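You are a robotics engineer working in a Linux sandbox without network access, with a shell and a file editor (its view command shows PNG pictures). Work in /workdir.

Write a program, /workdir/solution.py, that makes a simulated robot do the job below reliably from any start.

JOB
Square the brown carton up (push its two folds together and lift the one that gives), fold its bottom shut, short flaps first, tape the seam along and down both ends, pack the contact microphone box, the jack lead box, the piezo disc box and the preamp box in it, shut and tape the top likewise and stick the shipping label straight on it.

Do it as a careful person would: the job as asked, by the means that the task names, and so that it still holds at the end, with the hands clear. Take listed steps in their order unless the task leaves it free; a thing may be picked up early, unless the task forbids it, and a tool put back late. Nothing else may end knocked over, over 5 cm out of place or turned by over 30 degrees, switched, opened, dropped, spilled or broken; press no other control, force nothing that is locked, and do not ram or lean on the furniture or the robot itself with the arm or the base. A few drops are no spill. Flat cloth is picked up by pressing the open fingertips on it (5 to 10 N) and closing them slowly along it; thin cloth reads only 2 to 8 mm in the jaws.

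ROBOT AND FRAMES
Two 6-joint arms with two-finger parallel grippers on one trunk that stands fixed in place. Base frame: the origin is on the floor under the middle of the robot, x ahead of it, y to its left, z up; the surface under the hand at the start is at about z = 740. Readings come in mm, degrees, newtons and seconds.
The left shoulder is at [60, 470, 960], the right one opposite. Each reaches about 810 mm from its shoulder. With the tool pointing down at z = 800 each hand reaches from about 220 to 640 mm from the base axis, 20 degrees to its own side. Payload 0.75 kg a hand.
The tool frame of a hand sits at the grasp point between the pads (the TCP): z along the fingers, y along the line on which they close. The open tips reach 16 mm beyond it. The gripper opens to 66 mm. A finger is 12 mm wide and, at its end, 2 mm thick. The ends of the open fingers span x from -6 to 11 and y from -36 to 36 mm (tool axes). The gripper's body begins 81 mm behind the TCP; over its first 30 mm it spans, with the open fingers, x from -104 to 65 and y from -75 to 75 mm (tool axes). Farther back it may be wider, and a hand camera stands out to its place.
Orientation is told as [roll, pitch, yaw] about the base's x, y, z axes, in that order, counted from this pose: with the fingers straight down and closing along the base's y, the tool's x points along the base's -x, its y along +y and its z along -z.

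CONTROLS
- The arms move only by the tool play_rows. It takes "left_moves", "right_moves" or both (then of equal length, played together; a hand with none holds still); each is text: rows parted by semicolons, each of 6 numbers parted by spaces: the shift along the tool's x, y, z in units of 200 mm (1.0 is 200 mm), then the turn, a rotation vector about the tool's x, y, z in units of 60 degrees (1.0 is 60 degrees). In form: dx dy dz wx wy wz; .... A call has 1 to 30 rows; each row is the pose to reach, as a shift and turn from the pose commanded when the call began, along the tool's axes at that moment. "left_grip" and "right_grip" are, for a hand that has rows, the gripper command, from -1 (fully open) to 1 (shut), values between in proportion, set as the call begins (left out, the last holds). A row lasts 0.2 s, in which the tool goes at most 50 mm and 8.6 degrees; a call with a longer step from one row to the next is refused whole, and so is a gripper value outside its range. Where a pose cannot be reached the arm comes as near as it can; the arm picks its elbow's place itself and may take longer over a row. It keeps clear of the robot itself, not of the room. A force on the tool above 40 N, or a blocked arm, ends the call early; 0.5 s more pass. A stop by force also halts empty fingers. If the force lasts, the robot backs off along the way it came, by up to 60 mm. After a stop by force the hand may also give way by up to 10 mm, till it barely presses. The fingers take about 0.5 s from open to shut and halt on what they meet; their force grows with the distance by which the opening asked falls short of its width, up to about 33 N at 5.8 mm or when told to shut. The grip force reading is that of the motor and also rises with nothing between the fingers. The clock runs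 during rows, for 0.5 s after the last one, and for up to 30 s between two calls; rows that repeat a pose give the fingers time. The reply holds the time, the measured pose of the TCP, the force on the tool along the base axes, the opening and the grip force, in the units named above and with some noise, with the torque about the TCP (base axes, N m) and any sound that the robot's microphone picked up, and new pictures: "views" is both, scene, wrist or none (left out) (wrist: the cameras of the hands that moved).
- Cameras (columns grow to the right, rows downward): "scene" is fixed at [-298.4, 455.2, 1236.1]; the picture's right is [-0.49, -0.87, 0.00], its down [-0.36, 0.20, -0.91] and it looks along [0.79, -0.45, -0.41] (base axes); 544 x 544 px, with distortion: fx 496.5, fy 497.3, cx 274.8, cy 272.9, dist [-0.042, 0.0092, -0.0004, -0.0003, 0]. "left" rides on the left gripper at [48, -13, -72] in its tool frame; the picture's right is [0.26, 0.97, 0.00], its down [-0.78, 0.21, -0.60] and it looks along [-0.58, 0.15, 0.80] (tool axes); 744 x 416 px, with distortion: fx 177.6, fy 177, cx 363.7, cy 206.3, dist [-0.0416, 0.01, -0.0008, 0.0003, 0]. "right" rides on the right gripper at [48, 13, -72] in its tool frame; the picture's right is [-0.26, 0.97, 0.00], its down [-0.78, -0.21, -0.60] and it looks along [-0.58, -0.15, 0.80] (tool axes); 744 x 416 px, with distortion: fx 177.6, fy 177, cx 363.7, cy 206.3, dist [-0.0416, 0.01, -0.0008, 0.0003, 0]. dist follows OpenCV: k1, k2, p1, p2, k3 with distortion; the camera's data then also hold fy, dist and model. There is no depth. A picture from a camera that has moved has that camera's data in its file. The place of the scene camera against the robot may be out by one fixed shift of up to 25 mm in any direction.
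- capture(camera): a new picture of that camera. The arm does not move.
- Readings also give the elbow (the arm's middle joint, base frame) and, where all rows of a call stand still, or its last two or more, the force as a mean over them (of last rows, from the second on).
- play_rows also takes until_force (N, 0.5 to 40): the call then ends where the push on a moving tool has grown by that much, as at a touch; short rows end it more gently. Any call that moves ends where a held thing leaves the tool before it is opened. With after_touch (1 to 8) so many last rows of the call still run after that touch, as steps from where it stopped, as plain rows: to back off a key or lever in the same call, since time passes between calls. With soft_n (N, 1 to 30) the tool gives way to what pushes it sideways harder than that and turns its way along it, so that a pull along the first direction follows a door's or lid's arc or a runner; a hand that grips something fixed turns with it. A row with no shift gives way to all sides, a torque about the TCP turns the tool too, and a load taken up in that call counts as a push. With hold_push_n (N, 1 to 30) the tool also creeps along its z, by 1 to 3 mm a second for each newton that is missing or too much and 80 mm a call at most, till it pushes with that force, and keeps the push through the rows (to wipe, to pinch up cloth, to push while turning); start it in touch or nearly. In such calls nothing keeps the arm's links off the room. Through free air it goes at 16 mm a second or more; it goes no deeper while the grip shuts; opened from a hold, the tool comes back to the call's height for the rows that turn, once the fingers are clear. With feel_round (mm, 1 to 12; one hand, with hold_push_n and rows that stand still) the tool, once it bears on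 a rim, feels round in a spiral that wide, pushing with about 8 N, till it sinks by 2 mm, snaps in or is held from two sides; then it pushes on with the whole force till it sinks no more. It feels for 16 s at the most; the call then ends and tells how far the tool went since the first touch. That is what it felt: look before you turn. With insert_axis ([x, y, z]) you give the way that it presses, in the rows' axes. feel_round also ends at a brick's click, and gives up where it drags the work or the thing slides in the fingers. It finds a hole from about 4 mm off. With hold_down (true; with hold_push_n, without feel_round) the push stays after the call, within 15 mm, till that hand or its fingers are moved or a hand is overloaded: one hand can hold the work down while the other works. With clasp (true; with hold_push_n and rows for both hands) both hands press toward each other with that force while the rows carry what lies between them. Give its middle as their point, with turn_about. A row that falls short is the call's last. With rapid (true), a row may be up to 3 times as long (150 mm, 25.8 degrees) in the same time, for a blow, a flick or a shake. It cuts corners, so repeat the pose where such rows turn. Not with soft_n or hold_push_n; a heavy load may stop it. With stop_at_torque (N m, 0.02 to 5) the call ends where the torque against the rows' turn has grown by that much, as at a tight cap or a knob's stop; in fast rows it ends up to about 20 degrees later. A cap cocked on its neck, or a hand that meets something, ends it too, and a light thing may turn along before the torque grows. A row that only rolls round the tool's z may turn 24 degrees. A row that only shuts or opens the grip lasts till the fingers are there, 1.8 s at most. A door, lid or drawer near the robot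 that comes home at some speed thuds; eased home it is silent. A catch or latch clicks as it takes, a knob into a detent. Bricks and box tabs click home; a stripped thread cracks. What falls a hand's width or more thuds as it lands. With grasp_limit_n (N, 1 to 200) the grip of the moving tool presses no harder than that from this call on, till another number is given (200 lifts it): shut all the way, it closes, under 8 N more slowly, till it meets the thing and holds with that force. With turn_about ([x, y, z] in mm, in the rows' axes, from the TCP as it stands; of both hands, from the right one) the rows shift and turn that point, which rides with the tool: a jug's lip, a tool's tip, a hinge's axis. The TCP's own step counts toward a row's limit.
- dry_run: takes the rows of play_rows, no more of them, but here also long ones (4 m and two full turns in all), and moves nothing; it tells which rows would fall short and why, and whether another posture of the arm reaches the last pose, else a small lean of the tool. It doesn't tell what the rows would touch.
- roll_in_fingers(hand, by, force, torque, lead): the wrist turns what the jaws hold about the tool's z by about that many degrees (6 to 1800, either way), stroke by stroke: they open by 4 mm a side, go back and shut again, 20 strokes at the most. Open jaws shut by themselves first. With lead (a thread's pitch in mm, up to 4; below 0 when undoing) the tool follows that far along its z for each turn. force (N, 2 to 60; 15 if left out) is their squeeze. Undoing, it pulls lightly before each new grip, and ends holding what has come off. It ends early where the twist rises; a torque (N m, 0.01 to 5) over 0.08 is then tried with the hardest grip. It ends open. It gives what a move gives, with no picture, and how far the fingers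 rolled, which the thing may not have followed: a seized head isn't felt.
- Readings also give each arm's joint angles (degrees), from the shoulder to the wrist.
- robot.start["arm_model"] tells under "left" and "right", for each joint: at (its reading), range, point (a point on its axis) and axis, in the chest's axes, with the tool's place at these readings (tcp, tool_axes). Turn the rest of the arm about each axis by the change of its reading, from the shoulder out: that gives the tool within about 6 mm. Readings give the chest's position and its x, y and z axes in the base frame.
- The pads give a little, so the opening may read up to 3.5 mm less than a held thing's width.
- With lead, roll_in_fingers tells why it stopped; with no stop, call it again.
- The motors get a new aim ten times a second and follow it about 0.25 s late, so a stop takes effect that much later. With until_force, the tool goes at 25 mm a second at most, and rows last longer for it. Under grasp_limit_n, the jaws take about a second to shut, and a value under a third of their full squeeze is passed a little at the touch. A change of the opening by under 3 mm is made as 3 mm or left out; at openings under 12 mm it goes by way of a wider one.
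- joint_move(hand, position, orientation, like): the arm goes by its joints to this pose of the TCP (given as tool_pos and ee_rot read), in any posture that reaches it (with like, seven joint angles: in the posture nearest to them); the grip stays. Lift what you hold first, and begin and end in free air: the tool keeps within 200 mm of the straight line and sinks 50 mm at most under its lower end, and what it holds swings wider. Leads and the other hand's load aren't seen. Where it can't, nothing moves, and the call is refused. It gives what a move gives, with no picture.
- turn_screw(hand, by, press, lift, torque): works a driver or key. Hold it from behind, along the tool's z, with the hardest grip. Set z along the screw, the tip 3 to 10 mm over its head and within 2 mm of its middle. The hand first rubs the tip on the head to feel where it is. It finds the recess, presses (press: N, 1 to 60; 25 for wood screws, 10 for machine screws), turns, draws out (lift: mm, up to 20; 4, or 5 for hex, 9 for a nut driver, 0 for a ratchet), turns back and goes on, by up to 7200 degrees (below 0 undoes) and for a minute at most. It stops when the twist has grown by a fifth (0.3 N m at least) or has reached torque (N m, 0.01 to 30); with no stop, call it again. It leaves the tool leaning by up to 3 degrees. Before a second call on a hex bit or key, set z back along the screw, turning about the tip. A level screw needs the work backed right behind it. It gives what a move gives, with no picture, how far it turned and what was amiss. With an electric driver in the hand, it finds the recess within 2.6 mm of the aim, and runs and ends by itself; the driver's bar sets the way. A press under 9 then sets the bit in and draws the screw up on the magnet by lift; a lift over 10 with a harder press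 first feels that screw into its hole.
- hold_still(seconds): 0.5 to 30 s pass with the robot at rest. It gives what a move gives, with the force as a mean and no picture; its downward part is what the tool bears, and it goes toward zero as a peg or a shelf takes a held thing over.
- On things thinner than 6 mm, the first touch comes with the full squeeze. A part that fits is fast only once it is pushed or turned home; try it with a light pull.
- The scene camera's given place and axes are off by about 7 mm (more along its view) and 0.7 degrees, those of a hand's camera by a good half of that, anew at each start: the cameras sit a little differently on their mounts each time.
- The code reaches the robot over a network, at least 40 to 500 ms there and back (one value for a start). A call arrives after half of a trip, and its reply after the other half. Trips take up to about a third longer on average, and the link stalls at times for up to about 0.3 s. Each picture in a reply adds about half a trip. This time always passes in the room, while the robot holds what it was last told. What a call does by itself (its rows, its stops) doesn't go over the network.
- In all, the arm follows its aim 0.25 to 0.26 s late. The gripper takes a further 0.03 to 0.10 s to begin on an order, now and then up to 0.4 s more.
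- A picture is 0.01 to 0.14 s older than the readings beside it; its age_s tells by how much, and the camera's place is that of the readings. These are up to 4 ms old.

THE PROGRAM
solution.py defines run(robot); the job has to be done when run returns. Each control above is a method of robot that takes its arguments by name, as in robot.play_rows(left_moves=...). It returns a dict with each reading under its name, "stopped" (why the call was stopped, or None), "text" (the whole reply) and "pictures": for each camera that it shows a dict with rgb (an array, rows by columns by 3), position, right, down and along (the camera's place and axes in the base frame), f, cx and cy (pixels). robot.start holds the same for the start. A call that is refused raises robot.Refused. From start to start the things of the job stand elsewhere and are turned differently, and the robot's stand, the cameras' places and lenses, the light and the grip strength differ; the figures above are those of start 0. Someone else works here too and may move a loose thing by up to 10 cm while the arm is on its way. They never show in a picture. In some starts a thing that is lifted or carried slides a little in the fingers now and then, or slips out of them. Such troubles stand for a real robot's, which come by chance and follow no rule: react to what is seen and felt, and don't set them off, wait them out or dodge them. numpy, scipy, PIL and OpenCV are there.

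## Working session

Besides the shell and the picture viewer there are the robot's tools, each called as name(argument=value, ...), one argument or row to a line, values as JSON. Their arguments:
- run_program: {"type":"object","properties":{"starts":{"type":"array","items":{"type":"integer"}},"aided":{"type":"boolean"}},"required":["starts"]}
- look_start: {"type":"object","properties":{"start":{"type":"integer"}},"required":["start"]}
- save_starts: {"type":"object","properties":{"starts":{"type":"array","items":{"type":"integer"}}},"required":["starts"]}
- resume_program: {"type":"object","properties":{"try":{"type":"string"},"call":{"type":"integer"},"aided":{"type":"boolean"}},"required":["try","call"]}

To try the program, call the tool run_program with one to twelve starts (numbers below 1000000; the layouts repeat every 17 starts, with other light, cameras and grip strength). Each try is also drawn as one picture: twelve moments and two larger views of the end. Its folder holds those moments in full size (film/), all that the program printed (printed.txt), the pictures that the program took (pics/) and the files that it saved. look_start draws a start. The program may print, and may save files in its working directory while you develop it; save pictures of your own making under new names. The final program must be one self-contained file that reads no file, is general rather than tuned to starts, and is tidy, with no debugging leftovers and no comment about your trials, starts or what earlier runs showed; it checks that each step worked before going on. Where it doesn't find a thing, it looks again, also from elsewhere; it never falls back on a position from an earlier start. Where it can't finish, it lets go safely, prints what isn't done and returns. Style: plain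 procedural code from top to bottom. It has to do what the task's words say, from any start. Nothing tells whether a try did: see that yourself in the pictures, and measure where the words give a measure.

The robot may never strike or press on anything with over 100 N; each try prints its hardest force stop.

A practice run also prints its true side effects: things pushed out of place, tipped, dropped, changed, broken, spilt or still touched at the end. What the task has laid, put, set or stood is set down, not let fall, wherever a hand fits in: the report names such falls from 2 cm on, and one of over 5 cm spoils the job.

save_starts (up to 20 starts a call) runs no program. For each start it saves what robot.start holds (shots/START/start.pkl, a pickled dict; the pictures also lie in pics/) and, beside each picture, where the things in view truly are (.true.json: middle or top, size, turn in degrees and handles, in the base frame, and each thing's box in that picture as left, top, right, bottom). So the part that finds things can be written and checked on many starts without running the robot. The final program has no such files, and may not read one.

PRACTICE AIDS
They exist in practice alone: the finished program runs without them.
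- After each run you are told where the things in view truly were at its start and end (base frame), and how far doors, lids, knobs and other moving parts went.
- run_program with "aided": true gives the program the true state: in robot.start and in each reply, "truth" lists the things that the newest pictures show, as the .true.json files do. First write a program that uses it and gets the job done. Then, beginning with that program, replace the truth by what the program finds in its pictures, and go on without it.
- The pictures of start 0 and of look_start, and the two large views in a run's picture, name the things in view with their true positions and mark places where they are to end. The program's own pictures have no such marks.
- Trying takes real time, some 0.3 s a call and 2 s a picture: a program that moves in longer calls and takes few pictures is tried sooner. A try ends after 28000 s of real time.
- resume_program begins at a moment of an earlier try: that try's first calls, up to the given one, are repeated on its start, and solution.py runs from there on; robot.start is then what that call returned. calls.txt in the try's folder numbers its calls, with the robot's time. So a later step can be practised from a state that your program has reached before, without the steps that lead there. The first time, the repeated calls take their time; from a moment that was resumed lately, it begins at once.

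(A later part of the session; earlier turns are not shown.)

```bash
cd /workdir && sed -n 1,700p solution.py
```

```text
"""Square up, tape, pack, shut and label the brown carton with two arms.

Lengths are in mm, angles in degrees and forces in N, in the robot's base frame. A pose is (position, axes).
"""
import re

import cv2
import numpy as np
from scipy.spatial import ConvexHull
from scipy.spatial.transform import Rotation, Slerp

HANDS = ("left", "right")
SIDE = {"left": 1.0, "right": -1.0}
TABLE = 740.0
S = {}
WORLD = {}


class Failed(Exception):
    """A step did not work."""


class Dropped(Failed):
    """A thing has slipped out of the hand."""


# ---------------------------------------------------------------- geometry

def V(*a):
    return np.array(a, float)


EX, EY, EZ = np.eye(3)
ZERO = np.zeros(3)


def sind(a):
    return np.sin(np.radians(a))


def cosd(a):
    return np.cos(np.radians(a))


def norm(v):
    return float(np.linalg.norm(v))


def unit(v):
    return v / norm(v)


def wrap(a, period=360):
    return (a + period / 2) % period - period / 2


def heading(a):
    return V(cosd(a), sind(a), 0)


def bearing(v):
    return np.degrees(np.arctan2(v[1], v[0]))


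def level(p, z=0.0):
    return V(p[0], p[1], z)


def spin(vector):
    return Rotation.from_rotvec(vector, degrees=True).as_matrix()


def about_z(a):
    c, s = cosd(a), sind(a)
    return np.array([[c, -s, 0], [s, c, 0], [0, 0, 1]])


def about_y(a):
    c, s = cosd(a), sind(a)
    return np.array([[c, 0, s], [0, 1, 0], [-s, 0, c]])


def frame(z, x_hint):
    z = unit(z)
    x = unit(x_hint - z * (x_hint @ z))
    return np.column_stack([x, np.cross(z, x), z])


def angle_between(A, B):
    return np.degrees(np.arccos(np.clip((np.trace(A.T @ B) - 1) / 2, -1, 1)))


def shifted(pose, by):
    return pose[0] + by, pose[1]


def tip(p, R):
    """The tool pose that puts the fingertips at p."""
    return p - 16 * R[:, 2], R


def between(keys, n):
    """n even steps from each row of keys to the next."""
    keys = np.array(keys, float)
    return [a + (b - a) * t for a, b in zip(keys, keys[1:]) for t in np.arange(1, n + 1) / n]


def steps(a, b, mm, deg):
    return max(1, int(np.ceil(max(norm(b[0] - a[0]) / mm, angle_between(a[1], b[1]) / deg))))


def line(a, b, shares):
    turns = Slerp([0, 1], Rotation.from_matrix([a[1], b[1]]))(shares).as_matrix()
    return [(a[0] + (b[0] - a[0]) * t, R) for t, R in zip(shares, turns)]


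def evenly(n):
    return np.arange(1, n + 1) / n


def eased(n):
    """Shares of a way of n steps, with a gentle start and end."""
    speeds = np.r_[0.4, np.ones(max(n - 1, 1)), 0.5, 0.2]
    return np.minimum(np.cumsum(speeds) / speeds.sum(), 1)


# ---------------------------------------------------------------- the arms

UPPER, FORE, HAND, BEND = 305.9, 300.0, 199.8, 11.31
LIMITS = np.array([[-170, 170], [-100, 68], [18, 174], [-170, 170], [-101, 122], [-169, 169]])
FRICTION = V(0.15, 0.34, 0.35, 0.17, 0.08, 0.18)
FRICTION_PER_NM = V(0, 0.06, 0, 0, 0.65, 0)
SAG_PER_NM = V(0, 0.168, 0.11, 0.62, 0.3, 0)
STIFFNESS = V(1.25, 4.0, 3.4, 1.3, 1.0, 0.3)
DOWNWARD = np.diag([-1.0, 1.0, -1.0])


def other(h):
    return HANDS[h == "left"]


def shoulder(h):
    return V(60, 470 * SIDE[h], 960)


def chain(h, q):
    """Elbow, wrist, TCP and tool axes for six joint angles."""
    s = -SIDE[h]
    A = about_z(s * q[0])
    elbow = shoulder(h) + UPPER * A @ V(sind(q[1] + BEND), 0, cosd(q[1] + BEND))
    B = A @ about_y(q[1] + q[2])
    wrist = elbow + FORE * B[:, 2]
    R = B @ about_z(s * q[3]) @ about_y(q[4]) @ about_z(s * q[5])
    return elbow, wrist, wrist + HAND * R[:, 2], R


def fk(h, q):
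    return chain(h, q)[2:]


def allowed(h, q):
    motors = q - S["offset"][h]
    return bool(np.all(motors > LIMITS[:, 0]) and np.all(motors < LIMITS[:, 1]))


def branches(h, pose):
    """The joint angles for a pose with the wrist bent either way; none if it is out of reach."""
    p, R = pose
    w, s = p - HAND * R[:, 2] - shoulder(h), -SIDE[h]
    c = (w @ w - UPPER ** 2 - FORE ** 2) / (2 * UPPER * FORE)
    if abs(c) > 1:
        return []
    e = np.degrees(np.arccos(c))
    a = bearing((w[2], norm(w[:2]))) - bearing((UPPER + FORE * c, FORE * sind(e)))
    M = (about_z(bearing(w)) @ about_y(a + e)).T @ R
    q = V(s * bearing(w), a - BEND, e + BEND, s * bearing(M[:, 2]),
          np.degrees(np.arccos(np.clip(M[2, 2], -1, 1))), s * bearing((-M[2, 0], M[2, 1])))
    return [q, wrap(q * V(1, 1, 1, 1, -1, 1) + V(0, 0, 0, 180, 0, 180))]


def ik(h, pose, near):
    """The allowed joint angles for a pose that lie next to `near`, or None."""
    q = min((near + wrap(b - near) for b in branches(h, pose)), key=lambda b: np.abs(b - near).sum(), default=None)
    return q if q is not None and allowed(h, q) else None


def follow(h, path, q):
    """Joint angles along a path of poses, from q on; None if the arm cannot follow it."""
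    plan = []
    for pose in path:
        q = ik(h, pose, q)
        if q is None:
            return None
        plan.append(q)
    return plan


def trace(h, poses):
    """Joint angles along straight moves through the poses, in the handiest posture that serves them all, or None."""
    path = poses[:1] + [pose for a, b in zip(poses, poses[1:]) for pose in line(a, b, evenly(steps(a, b, 25, 8)))]
    plans = filter(None, [follow(h, path, q) for q in branches(h, poses[0])])
    return min(plans, key=lambda plan: np.abs(plan[0] - S["q"][h]).sum() + 2 * abs(plan[0][3]), default=None)


def slack(h, poses):
    """How far the joints keep from their limits, and the wrist from being straight, along the poses."""
    plan = np.array(trace(h, poses) or [np.full(6, 999)])
    return min((plan - S["offset"][h] - LIMITS[:, 0]).min(), (LIMITS[:, 1] - plan + S["offset"][h]).min(), np.abs(plan[:, 4]).min())


def posture(h, poses):
    return (trace(h, poses) or [None])[0]


def lead(h, q):
    """By how much the command has to run ahead of the soft joints, for friction, weight, load and push."""
    def work(angles):
        elbow, wrist, p, R = chain(h, angles)
        weight = 9.1 * elbow[2] + 11 * wrist[2] + 7.4 * R[2] @ V(-12, 0, 85)
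        load, middle = S["load"][h]
        return V(weight, load * (p + R @ middle)[2] + S["push"][h] @ (p + R @ S["contact"][h]))

    own, outer = (np.array([work(q + d) for d in np.eye(6) * 0.01]) - work(q)).T / 1000 / np.radians(0.01)
    friction = FRICTION + FRICTION_PER_NM * np.abs(own)
    return friction * S["way"][h] + SAG_PER_NM * own + outer / STIFFNESS + S["trim"][h]


def motors(h):
    return np.array(S["last"][h + "_joint angles"], float)[[0, 1, 3, 4, 5, 6]]


def reading(h):
    turns = Rotation.from_euler("xyz", S["last"][h + "_ee_rot"], degrees=True)
    return np.array(S["last"][h + "_tool_pos"], float), turns.as_matrix() @ DOWNWARD


def where(h):
    """The tool's pose, corrected by the calibrated joint offsets."""
    return fk(h, motors(h) + S["offset"][h])


def aim(h):
    return fk(h, S["q"][h])


def opening(h):
    return S["last"][h + "_grip_width"]


def resync(h):
    """Take the measured pose as the commanded one, as the robot does after a stop."""
    S["command"][h], S["q"][h] = reading(h), motors(h) + S["offset"][h]
    S["way"][h], S["trim"][h], S["push"][h] = np.zeros(6), np.zeros(6), ZERO
    S["anchored"][h] = False


def anchor(h):
    """In free air: command the pose outright, so that the relative rows start from a known one."""
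    resync(h)
    try:
        S["last"] = S["robot"].joint_move(hand=h, position=list(S["last"][h + "_tool_pos"]),
                                          orientation=list(S["last"][h + "_ee_rot"]),
                                          like=list(S["last"][h + "_joint angles"]))
        S["anchored"][h] = True
    except S["robot"].Refused:
        pass


def begin(robot):
    S.clear()
    WORLD.clear()
    S.update(robot=robot, last=robot.start, heard="", command={}, q={}, way={}, trim={}, push={}, anchored={},
             seat={}, cast={}, blind=[], props=[], contact={}, load={}, holding={}, held={}, grasp={}, origin={},
             offset={h: np.zeros(6) for h in HANDS}, mount={c: np.zeros(6) for c in HANDS + ("scene",)})
    for h in HANDS:
        empty(h)
        resync(h)


def drive(plans, grips=None, push=None, pace=48, **options):
    """Play plans of joint angles (equal in length), with friction, load and the pushes wanted at each step fed forward.

    A stretched arm goes slowly, since its friction then reads as a great force. Tells whether the plans ran to their end.
    """
    poses, parts = {h: [S["command"][h]] for h in plans}, 1
    for h, plan in plans.items():
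        angles = np.array([S["q"][h], *plan])
        for q, forces in zip(plan, push or [S["push"]] * len(plan)):
            S["way"][h] = np.clip(S["way"][h] + (q - S["q"][h]) / 0.15, -1, 1)
            S["q"][h], S["push"][h] = q, forces[h]
            poses[h].append(fk(h, q - S["offset"][h] + lead(h, q)))
        slow = np.abs(np.diff(angles[:, 1:3], axis=0)).max(axis=1) / np.interp(angles[1:, 2], (52, 100), (1, 8.1))
        far = [steps(a, b, pace, 8.3) for a, b in zip(poses[h], poses[h][1:])]
        parts = np.maximum(parts, np.maximum(np.ceil(slow), far)).astype(int)
    rows = {h: [row for a, b, n in zip(path, path[1:], parts) for row in line(a, b, evenly(n))]
            for h, path in poses.items()}
    options.update({h + "_grip": float(np.clip(1 - width / 33, -1, 1)) for h, width in (grips or {}).items()})
    return send(rows, options)


def send(rows, options):
    """Send the commanded poses in calls of up to 30 rows, and go on where a flap's sliding off a pad has ended a call."""
    count = len(next(iter(rows.values())))
    for part in np.array_split(np.arange(count), np.ceil(count / 30)):
        for h in rows:
            p0, R0 = S["command"][h]
            moves = [np.r_[R0.T @ (p - p0) / 200, Rotation.from_matrix(R0.T @ R).as_rotvec(degrees=True) / 60]
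                     for p, R in rows[h][part[0]:part[-1] + 1]]
            options[h + "_moves"] = ";".join(" ".join("%.5f" % v for v in move) for move in moves)
            S["command"][h] = rows[h][part[-1]]
        reply = S["last"] = S["robot"].play_rows(**options)
        S["heard"] += " ".join(text for text in reply["text"].splitlines() if text.startswith("heard"))
        slid = re.search(r"row (\d+) \((\w+) hand\): the held thing left", reply["text"])
        if not (slid or reply["stopped"] or re.search("measured one|out of reach", reply["text"])):
            continue
        harmless = slid and not S["holding"][slid[2]]
        for h in rows:
            S["command"][h] = reading(h)
            if not harmless:
                resync(h)
        if (slid or reply["stopped"]) and len(rows) == 1:
            keep_pushing(other(*rows))
        if harmless:
            at = part[int(slid[1]) - 1]
            n = max(steps(S["command"][h], rows[h][at], 15, 4) for h in rows)
            return send({h: line(S["command"][h], rows[h][at], evenly(n)) + rows[h][at + 1:] for h in rows}, options)
        if slid:
            raise Dropped("the %s has slipped out of the hand" % S["holding"][slid[2]])
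        return False
    return True


def keep_pushing(h):
    """A stop of one hand makes the other one slacken too. Give that its push back."""
    if S["push"][h].any():
        S["command"][h] = reading(h)
        stay([h])
    else:
        resync(h)


def play(paths, grips=None, **options):
    """Run paths of tool poses, equal in length."""
    plans = {h: follow(h, path, S["q"][h]) for h, path in paths.items()}
    for h, plan in plans.items():
        if plan is None:
            raise Failed("the %s arm cannot reach %s" % (h, np.round(paths[h][-1][0])))
    return drive(plans, grips, pace=30, **options)


def go(goals, mm=20, grips=None, **options):
    """Straight moves of one or both hands, by about so many mm a row."""
    shares = eased(max(steps(aim(h), goal, mm, 6) for h, goal in goals.items()))
    return play({h: line(aim(h), goal, shares) for h, goal in goals.items()}, grips, **options)


def stay(hands, rows=3, grips=None, **options):
    return drive({h: [S["q"][h]] * rows for h in hands}, grips, **options)


def grip(hands, width, rows=3, **options):
    return stay(hands, rows, {h: width for h in hands}, **options)


def settle(hands, within=1.5):
    """In free air: trim the commands till the tools stand where they were aimed. Tells whether nothing stopped them."""
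    for _ in range(3):
        off = [h for h in hands if norm(where(h)[0] - aim(h)[0]) > within]
        if not off:
            break
        for h in off:
            error = np.clip(S["q"][h] - S["offset"][h] - motors(h), -2, 2)
            S["trim"][h] = S["trim"][h] + 0.8 * error
            S["way"][h] = np.where(error * S["way"][h] < -0.15, 0, S["way"][h])
        if not stay(off, 2):
            return False
    return True


def correct(h, normal):
    """In contact: trim the command by the error that is left, but for its part along the normal."""
    p, R = aim(h)
    q = ik(h, (p - normal * (normal @ lag(h)), R), S["q"][h])
    if q is not None:
        S["trim"][h] = S["trim"][h] + 0.7 * np.clip(q - S["offset"][h] - motors(h), -3, 3)


def relax(h):
    """Keep the hand's push, but aim it where it stands, so that it drags nothing aside."""
    q = ik(h, shifted(aim(h), -level(lag(h))), S["q"][h])
    S["q"][h], S["way"][h], S["trim"][h] = S["q"][h] if q is None else q, np.zeros(6), np.zeros(6)
    stay([h])


def touch_point(h):
    """Where the fingertips are, or the working end of what they hold."""
    p, R = where(h)
    return p + R @ S["contact"][h]


def lag(h):
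    """The way from there to where they were aimed."""
    p, R = aim(h)
    return p + R @ S["contact"][h] - touch_point(h)


# ---------------------------------------------------------------- shapes of things

def solid(corners):
    """A convex body: its faces' planes, which of them are broad enough to show, and points along its edges."""
    corners = np.array(corners, float)
    hull, marks = ConvexHull(corners), []
    faces, numbers = np.unique(hull.equations.round(5), axis=0, return_inverse=True)
    for a, triangle, neighbours in zip(numbers.ravel(), hull.simplices, hull.neighbors):
        for k, b in enumerate(numbers.ravel()[neighbours]):
            start, end = corners[np.delete(triangle, k)]
            if a < b and norm(end - start) > 5:
                shares = np.linspace(0, 1, 2 * int(norm(end - start) // 9 + 1) + 1)[1::2]
                marks += [(start + t * (end - start), unit(end - start), (a, b)) for t in shares]
    points, ways, pairs = map(np.array, zip(*marks))
    depths = np.ptp(corners @ faces[:, :3].T, axis=0)
    return dict(normals=faces[:, :3], reach=-faces[:, 3], broad=(depths < 4) | (depths.min() > 4),
                points=points, ways=ways, faces=pairs)


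def block(x, y, z):
    return solid([(a * x, b * y, c * z) for a in (-0.5, 0.5) for b in (-0.5, 0.5) for c in (-0.5, 0.5)])


def drum(radius, height):
    return solid([radius * heading(a) + b * height * EZ for a in range(0, 360, 15) for b in (-0.5, 0.5)])


LONG, SHORT, DEEP, FLAP, CARD = 210.0, 150.0, 96.0, 76.0, 3.5
WALLS = (block(LONG, CARD, DEEP), block(SHORT, CARD, DEEP - 8))
FLAPS = (block(LONG - 4, CARD, FLAP), block(SHORT - 4, CARD, FLAP))
BOXES = {"contact microphone box": (78, 52, 36), "jack lead box": (84, 50, 32),
         "piezo disc box": (62, 48, 28), "preamp box": (66, 46, 34)}
BOX_SHAPES = {name: block(*size) for name, size in BOXES.items()}
ROLL, HANDLE, ROLLER = drum(54.5, 48), block(128, 22, 30), V(186.5, -33, 0)
LABEL = block(114, 76, 0.2)
LEAFLET = solid([(x, y, z) for x, z in ((235, 0), (400, 270), (560, 270), (560, 0)) for y in (-250, 230)])
FINGER = [solid([(x, y, z) for xs, ys, z in ends for x in xs for y in ys]) for ends in (
    (((-2, 9), (0, 2), 16), ((-20, 20), (3, 22), -35)), (((-20, 26), (3, 26), -40), ((-24, 34), (4, 28), -66)))]


def finger_parts(pose, width):
    p, R = pose
    return [(shape, p + s * width / 2 * R[:, 1], R * V(1, s, 1)) for s in (-1, 1) for shape in FINGER]


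def flaps(end, *angles):
    return {"%s%d" % (end, i): angle for i, angle in enumerate(angles)}


def carton_parts(c):
    """The carton's panels. Its sides count back, left, front, right; flaps are shut at 90 and open at 0."""
    R = about_z(c["phi"]) @ spin(EX * (c["tilt"] - 90))
    z = c["z"] if c["tilt"] else TABLE + CARD + SHORT / 2 * sind(c["theta"])
    middle, a, b = V(c["x"], c["y"], z), LONG / 2 * EX, SHORT / 2 * heading(c["theta"])
    parts = []
    for i, (to_wall, along) in enumerate(((-b, a), (a, b), (b, -a), (-a, -b))):
        along = unit(along)
        out = np.cross(along, EZ)
        wall = to_wall + CARD / 2 * out
        parts.append((WALLS[i % 2], middle + R @ wall, R @ np.column_stack([along, -out, EZ])))
        for up, angle in ((EZ, c["upper%d" % i]), (-EZ, c["lower%d" % i])):
            way = up * cosd(angle) - out * sind(angle)
            hinge = wall + up * (DEEP / 2 - 4 * (i % 2))
            parts.append((FLAPS[i % 2], middle + R @ (hinge + FLAP / 2 * way),
                          R @ np.column_stack([along, np.cross(way, along), way])))
    return parts


def pose_of(thing):
    p, R = thing.get("base", (ZERO, np.eye(3)))
    return p + R @ V(thing["x"], thing["y"], thing["z"]), R @ about_z(thing["phi"]) @ spin(V(thing["roll"], thing["pitch"], 0))


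def parts_of(name, thing):
    """The solids that make up a thing, each as (shape, position, axes)."""
    if name == "carton":
        return carton_parts(thing)
    p, R = pose_of(thing)
    if name == "gun":
        return [(ROLL, p + R @ V(81, 27, 0), R), (HANDLE, p + R @ V(-44, 0, 0), R)]
    return [(LABEL if name == "label" else BOX_SHAPES[name], p, R)]


def planes(parts):
    """The faces of all the parts as normals and offsets, and where each part's faces begin."""
    normals = [shape["normals"] @ R.T for shape, p, R in parts]
    offsets = [shape["reach"] + n @ p for (shape, p, R), n in zip(parts, normals)]
    return np.vstack(normals), np.concatenate(offsets), np.cumsum([0] + [len(n) for n in normals[:-1]])


def edge_points(parts):
    return np.vstack([p + shape["points"] @ R.T for shape, p, R in parts])


def distance_between(ours, theirs):
    return min(gaps(np.c_[edge_points(a), edge_points(a)[:, 0] * 0], planes(b)).min() for a, b in ((ours, theirs), (theirs, ours)))


# ---------------------------------------------------------------- moves through free air

FINGER_BALLS = V((3, 2, 12, 6), (2, 6, -2, 9), (0, 11, -20, 14), (-6, 15, -48, 16), (18, 15, -52, 16), (2, 14, -70, 18))
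HAND_BALLS = V(*[(0, y, -96, 26) for y in (-56, -28, 0, 28, 56)], (-83, 0, -104, 32), (-45, 0, -110, 20),
               (30, 0, -100, 20), (0, 0, -135, 38), (0, 0, -170, 36), (0, 0, -200, 40))
FIXTURES = [(block(3000, 3000, 100), V(0, 0, TABLE - 50), np.eye(3)), (block(550, 1400, 200), V(-100, 0, 738), np.eye(3)),
            (drum(85, 250), V(60, 470, 920), np.eye(3)), (drum(85, 250), V(60, -470, 920), np.eye(3))]
SIDE_WALL = (block(3000, 100, 2000), V(0, -688, 1000), np.eye(3))
CLEARANCE = 18


def camera_place(h):
    return V(48, -13 * SIDE[h], -72)


def balls(h, q, width=None):
    """Balls (x, y, z, radius) that cover a hand, what it holds and its arm."""
    elbow, wrist, p, R = chain(h, q)
    finger = FINGER_BALLS + V(0, (opening(h) if width is None else width) / 2, 0, 0)
    hand = np.vstack([finger, finger * V(1, -1, 1, 1), HAND_BALLS, np.r_[camera_place(h), 22], S["held"][h]])
    corner = shoulder(h) + 300 * about_z(-SIDE[h] * q[0]) @ V(sind(q[1]), 0, cosd(q[1]))
    arm = between([wrist, elbow], 6) + [corner] + between([corner, shoulder(h)], 6)[:2]
    return np.vstack([np.c_[p + hand[:, :3] @ R.T, hand[:, 3]], np.c_[arm, np.full(len(arm), 42)]])


def obstacles(props=True):
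    parts = FIXTURES + (S["props"] + [SIDE_WALL]) * props
    return planes(parts + [part for name in WORLD for part in parts_of(name, WORLD[name])])


def gaps(ours, solids):
    """The distance from a set of balls to each of the solids."""
    normals, offsets, firsts = solids
    return (np.maximum.reduceat(ours[:, :3] @ normals.T - offsets, firsts, axis=1) - ours[:, 3:]).min(axis=0)


def apart(ours, theirs):
    return (np.linalg.norm(ours[:, None, :3] - theirs[:, :3], axis=2) - ours[:, 3:] - theirs[:, 3]).min()


def joint_steps(h, a, b):
    poses = [fk(h, a + (b - a) * t) for t in np.linspace(0, 1, 9)]
    pace = 0.7 if S["holding"][h] else 1
    return int(max(np.abs(b - a).max() / 8, *(steps(u, v, 36 / 8, 7 / 8) for u, v in zip(poses, poses[1:]))) / pace) + 1


def route(h, goal, width, beside):
    """Joint angles along a free way to the goal, while the other arm stands at `beside`; None if there is none."""
    solids, theirs, start = obstacles(), balls(other(h), beside), S["q"][h]

    def room(q):
        ours = balls(h, q, width)
        return np.r_[gaps(ours, solids), apart(ours, theirs) - 10]

    if room(goal)[-1] < 0:
        return None
    need = np.minimum(np.minimum(room(start), room(goal)), CLEARANCE) - 2
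    chance = np.random.default_rng(0)
    for attempt in range(400):
        stops = [start, goal]
        if attempt:
            size = 30 + min(attempt, 200)
            stops[1:1] = [ik(h, shifted(fk(h, q), size * (0.6 * chance.normal(size=3) + V(-0.2, 0.3 * SIDE[h], 1))), q) for q in stops]
            if any(q is None or q[2] < min(start[2], goal[2], 45) for q in stops):
                continue
            stops[1:3] = [q + chance.normal(size=6) * attempt / 12 for q in stops[1:3]]
        plan = [a + (b - a) * t for a, b in zip(stops, stops[1:]) for t in eased(joint_steps(h, a, b))]
        if all(allowed(h, q) and np.all(room(q) >= need) for q in plan):
            return plan
    return None


def schedule(goals, widths):
    """Plans that bring the arms to their goals, together or else one after the other; None if there are none."""
    if len(goals) == 2:
        plans = {h: route(h, goals[h], widths[h], goals[other(h)]) for h in HANDS}
        if all(plans.values()):
            n = max(map(len, plans.values()))
            plans = {h: [S["q"][h]] + plan + plan[-1:] * (n - len(plan)) for h, plan in plans.items()}
            room = [apart(*(balls(h, plans[h][i], widths[h]) for h in HANDS)) for i in range(n + 1)]
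            if min(room) >= min(room[0], room[-1], 2 * CLEARANCE) - 2:
                return [{h: plan[1:] for h, plan in plans.items()}]
    for order in (list(goals), list(goals)[::-1]):
        besides = (S["q"][other(order[0])], goals[order[0]])
        turns = [{h: route(h, goals[h], widths[h], beside)} for h, beside in zip(order, besides)]
        if all(plan for plans in turns for plan in plans.values()):
            return turns
    return None


def swing(goals, grips=None):
    """Take one or both arms through free air to the given joint angles."""
    grips = grips or {}
    if any(q is None for q in goals.values()):
        raise Failed("an arm has no posture for the next step")
    widths = {h: max(opening(h), grips.get(h, 0)) for h in HANDS}
    for attempt in range(4):
        for h in goals:
            if not S["anchored"][h]:
                anchor(h)
            S["trim"][h], S["push"][h] = np.zeros(6), ZERO
        turns = schedule(goals, widths)
        for h in HANDS:
            if turns is None and len(goals) == 2:
                for plans in schedule({h: parked(h)}, widths) or []:
                    drive(plans)
                turns = schedule(goals, widths)
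        if turns is None:
            raise Failed("there is no free way for the arms")
        if all(drive(plans, {h: grips[h] for h in plans if h in grips}) for plans in turns):
            astray = [h for h in goals if norm(where(h)[0] - aim(h)[0]) > 24 or angle_between(where(h)[1], aim(h)[1]) > 5]
            if attempt > 1 or not astray:
                return
            for h in astray:
                resync(h)
    raise Failed("an arm is stopped on its way")


def reach(paths, grips=None):
    """Swing to the first pose of each path, in a posture that serves the whole path."""
    swing({h: posture(h, path) for h, path in paths.items()}, grips)


def viewpoint(h, beside, target, distance, azimuth=0, elevation=70, roll=0):
    """Joint angles for a look at the target, from as near the wanted direction as the arm can get.

    The azimuth counts from the arm's shoulder toward the far side of the table. The other arm stands at `beside`.
    """
    home, solids, theirs = bearing(shoulder(h) - target), obstacles(), balls(other(h), beside, 66)
    for lower, share, more in ((a, b, c) for b in (1, 0.5, 0) for c in (0, 50, 100) for a in range(0, 36, 5)):
        up = elevation - lower
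        away = heading(home - SIDE[h] * azimuth * share) * cosd(up) + EZ * sind(up)
        R = frame(-away, heading(home) - 0.5 * EZ) @ about_z(roll * SIDE[h] * share) @ frame(V(-0.22, 0.06 * SIDE[h], 1), EX).T
        q = posture(h, [(target + (distance + more) * away - R @ camera_place(h), R)])
        if q is not None and q[2] > 35:
            ours = balls(h, q, 66)
            if gaps(ours, solids).min() > CLEARANCE and apart(ours, theirs) > 50:
                return q
    return None


def turn_to(views):
    """Bring the hands' cameras to their views, each given by the arguments of viewpoint."""
    goals = {}
    for h, view in views.items():
        q = viewpoint(h, goals.get(other(h), parked(other(h)) if other(h) in views else S["q"][other(h)]), *view)
        goals[h] = parked(h) if q is None else q
    swing(goals)


def parked(h):
    return branches(h, (V(340, 330 * SIDE[h], 1000), frame(-EZ, -EX)))[0]


# ---------------------------------------------------------------- seeing

HUES = {"carton": [(36, 16, 0.16, 1)], "gun": [(0, 13, 0.3, 1), (29, 10, 0.58, 1), (27, 14, 0.13, 0.4)],
        "contact microphone box": [(148, 28, 0.2, 1)], "jack lead box": [(212, 22, 0.27, 1)],
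        "piezo disc box": [(53, 11, 0.42, 1)], "preamp box": [(357, 16, 0.2, 1)]}
OPPONENTS = V((0.12, 0.2, 0.06), (1, -1, 0), (0.5, 0.5, -1))


def ramp(x, low, high):
    return np.clip((x - low) / (high - low), 0, 1)


def likeness(name, rgb):
    """From 0 to 1, how much each pixel of a picture has the thing's colour."""
    hue, saturation, value = np.moveaxis(cv2.cvtColor(rgb.astype(np.float32), cv2.COLOR_RGB2HSV), -1, 0)
    if name == "label":
        return ramp(value, 130, 200) * ramp(saturation, 0.25, 0.13)
    saturation = saturation * (1 + ramp(value, 225, 250))
    shades = [weight * ramp(np.abs(wrap(hue - middle)), 1.4 * width, 0.8 * width) * ramp(saturation, 0.7 * least, 1.3 * least)
              for middle, width, least, weight in HUES[name]]
    return ramp(value, 12, 35) * np.max(shades, axis=0)


def eye(view):
    """The calibrated place and axes of the camera that took a view."""
    c = view["camera"]
    p, R = fk(c, view["arms"][c][0] + S["offset"][c]) if c in HANDS else (ZERO, np.eye(3))
    place, axes = S["seat"][c]
    return p + R @ (place + S["mount"][c][:3]), R @ axes @ spin(S["mount"][c][3:])


def project(view, points):
    p, R = eye(view)
    local = (points - p) @ R
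    x, y = np.moveaxis(np.clip(local[..., :2] / np.maximum(local[..., 2:], 1e-3), -3, 3), -1, 0)
    (k1, k2, p1, p2, k3), r2, K = view["dist"], x * x + y * y, view["lens"]
    gain = 1 + r2 * (k1 + r2 * (k2 + r2 * k3))
    return np.stack([K[0, 2] + K[0, 0] * (x * gain + 2 * p1 * x * y + p2 * (r2 + 2 * x * x)),
                     K[1, 2] + K[1, 1] * (y * gain + 2 * p2 * x * y + p1 * (r2 + 2 * y * y))], axis=-1)


def rays(view, pixels):
```

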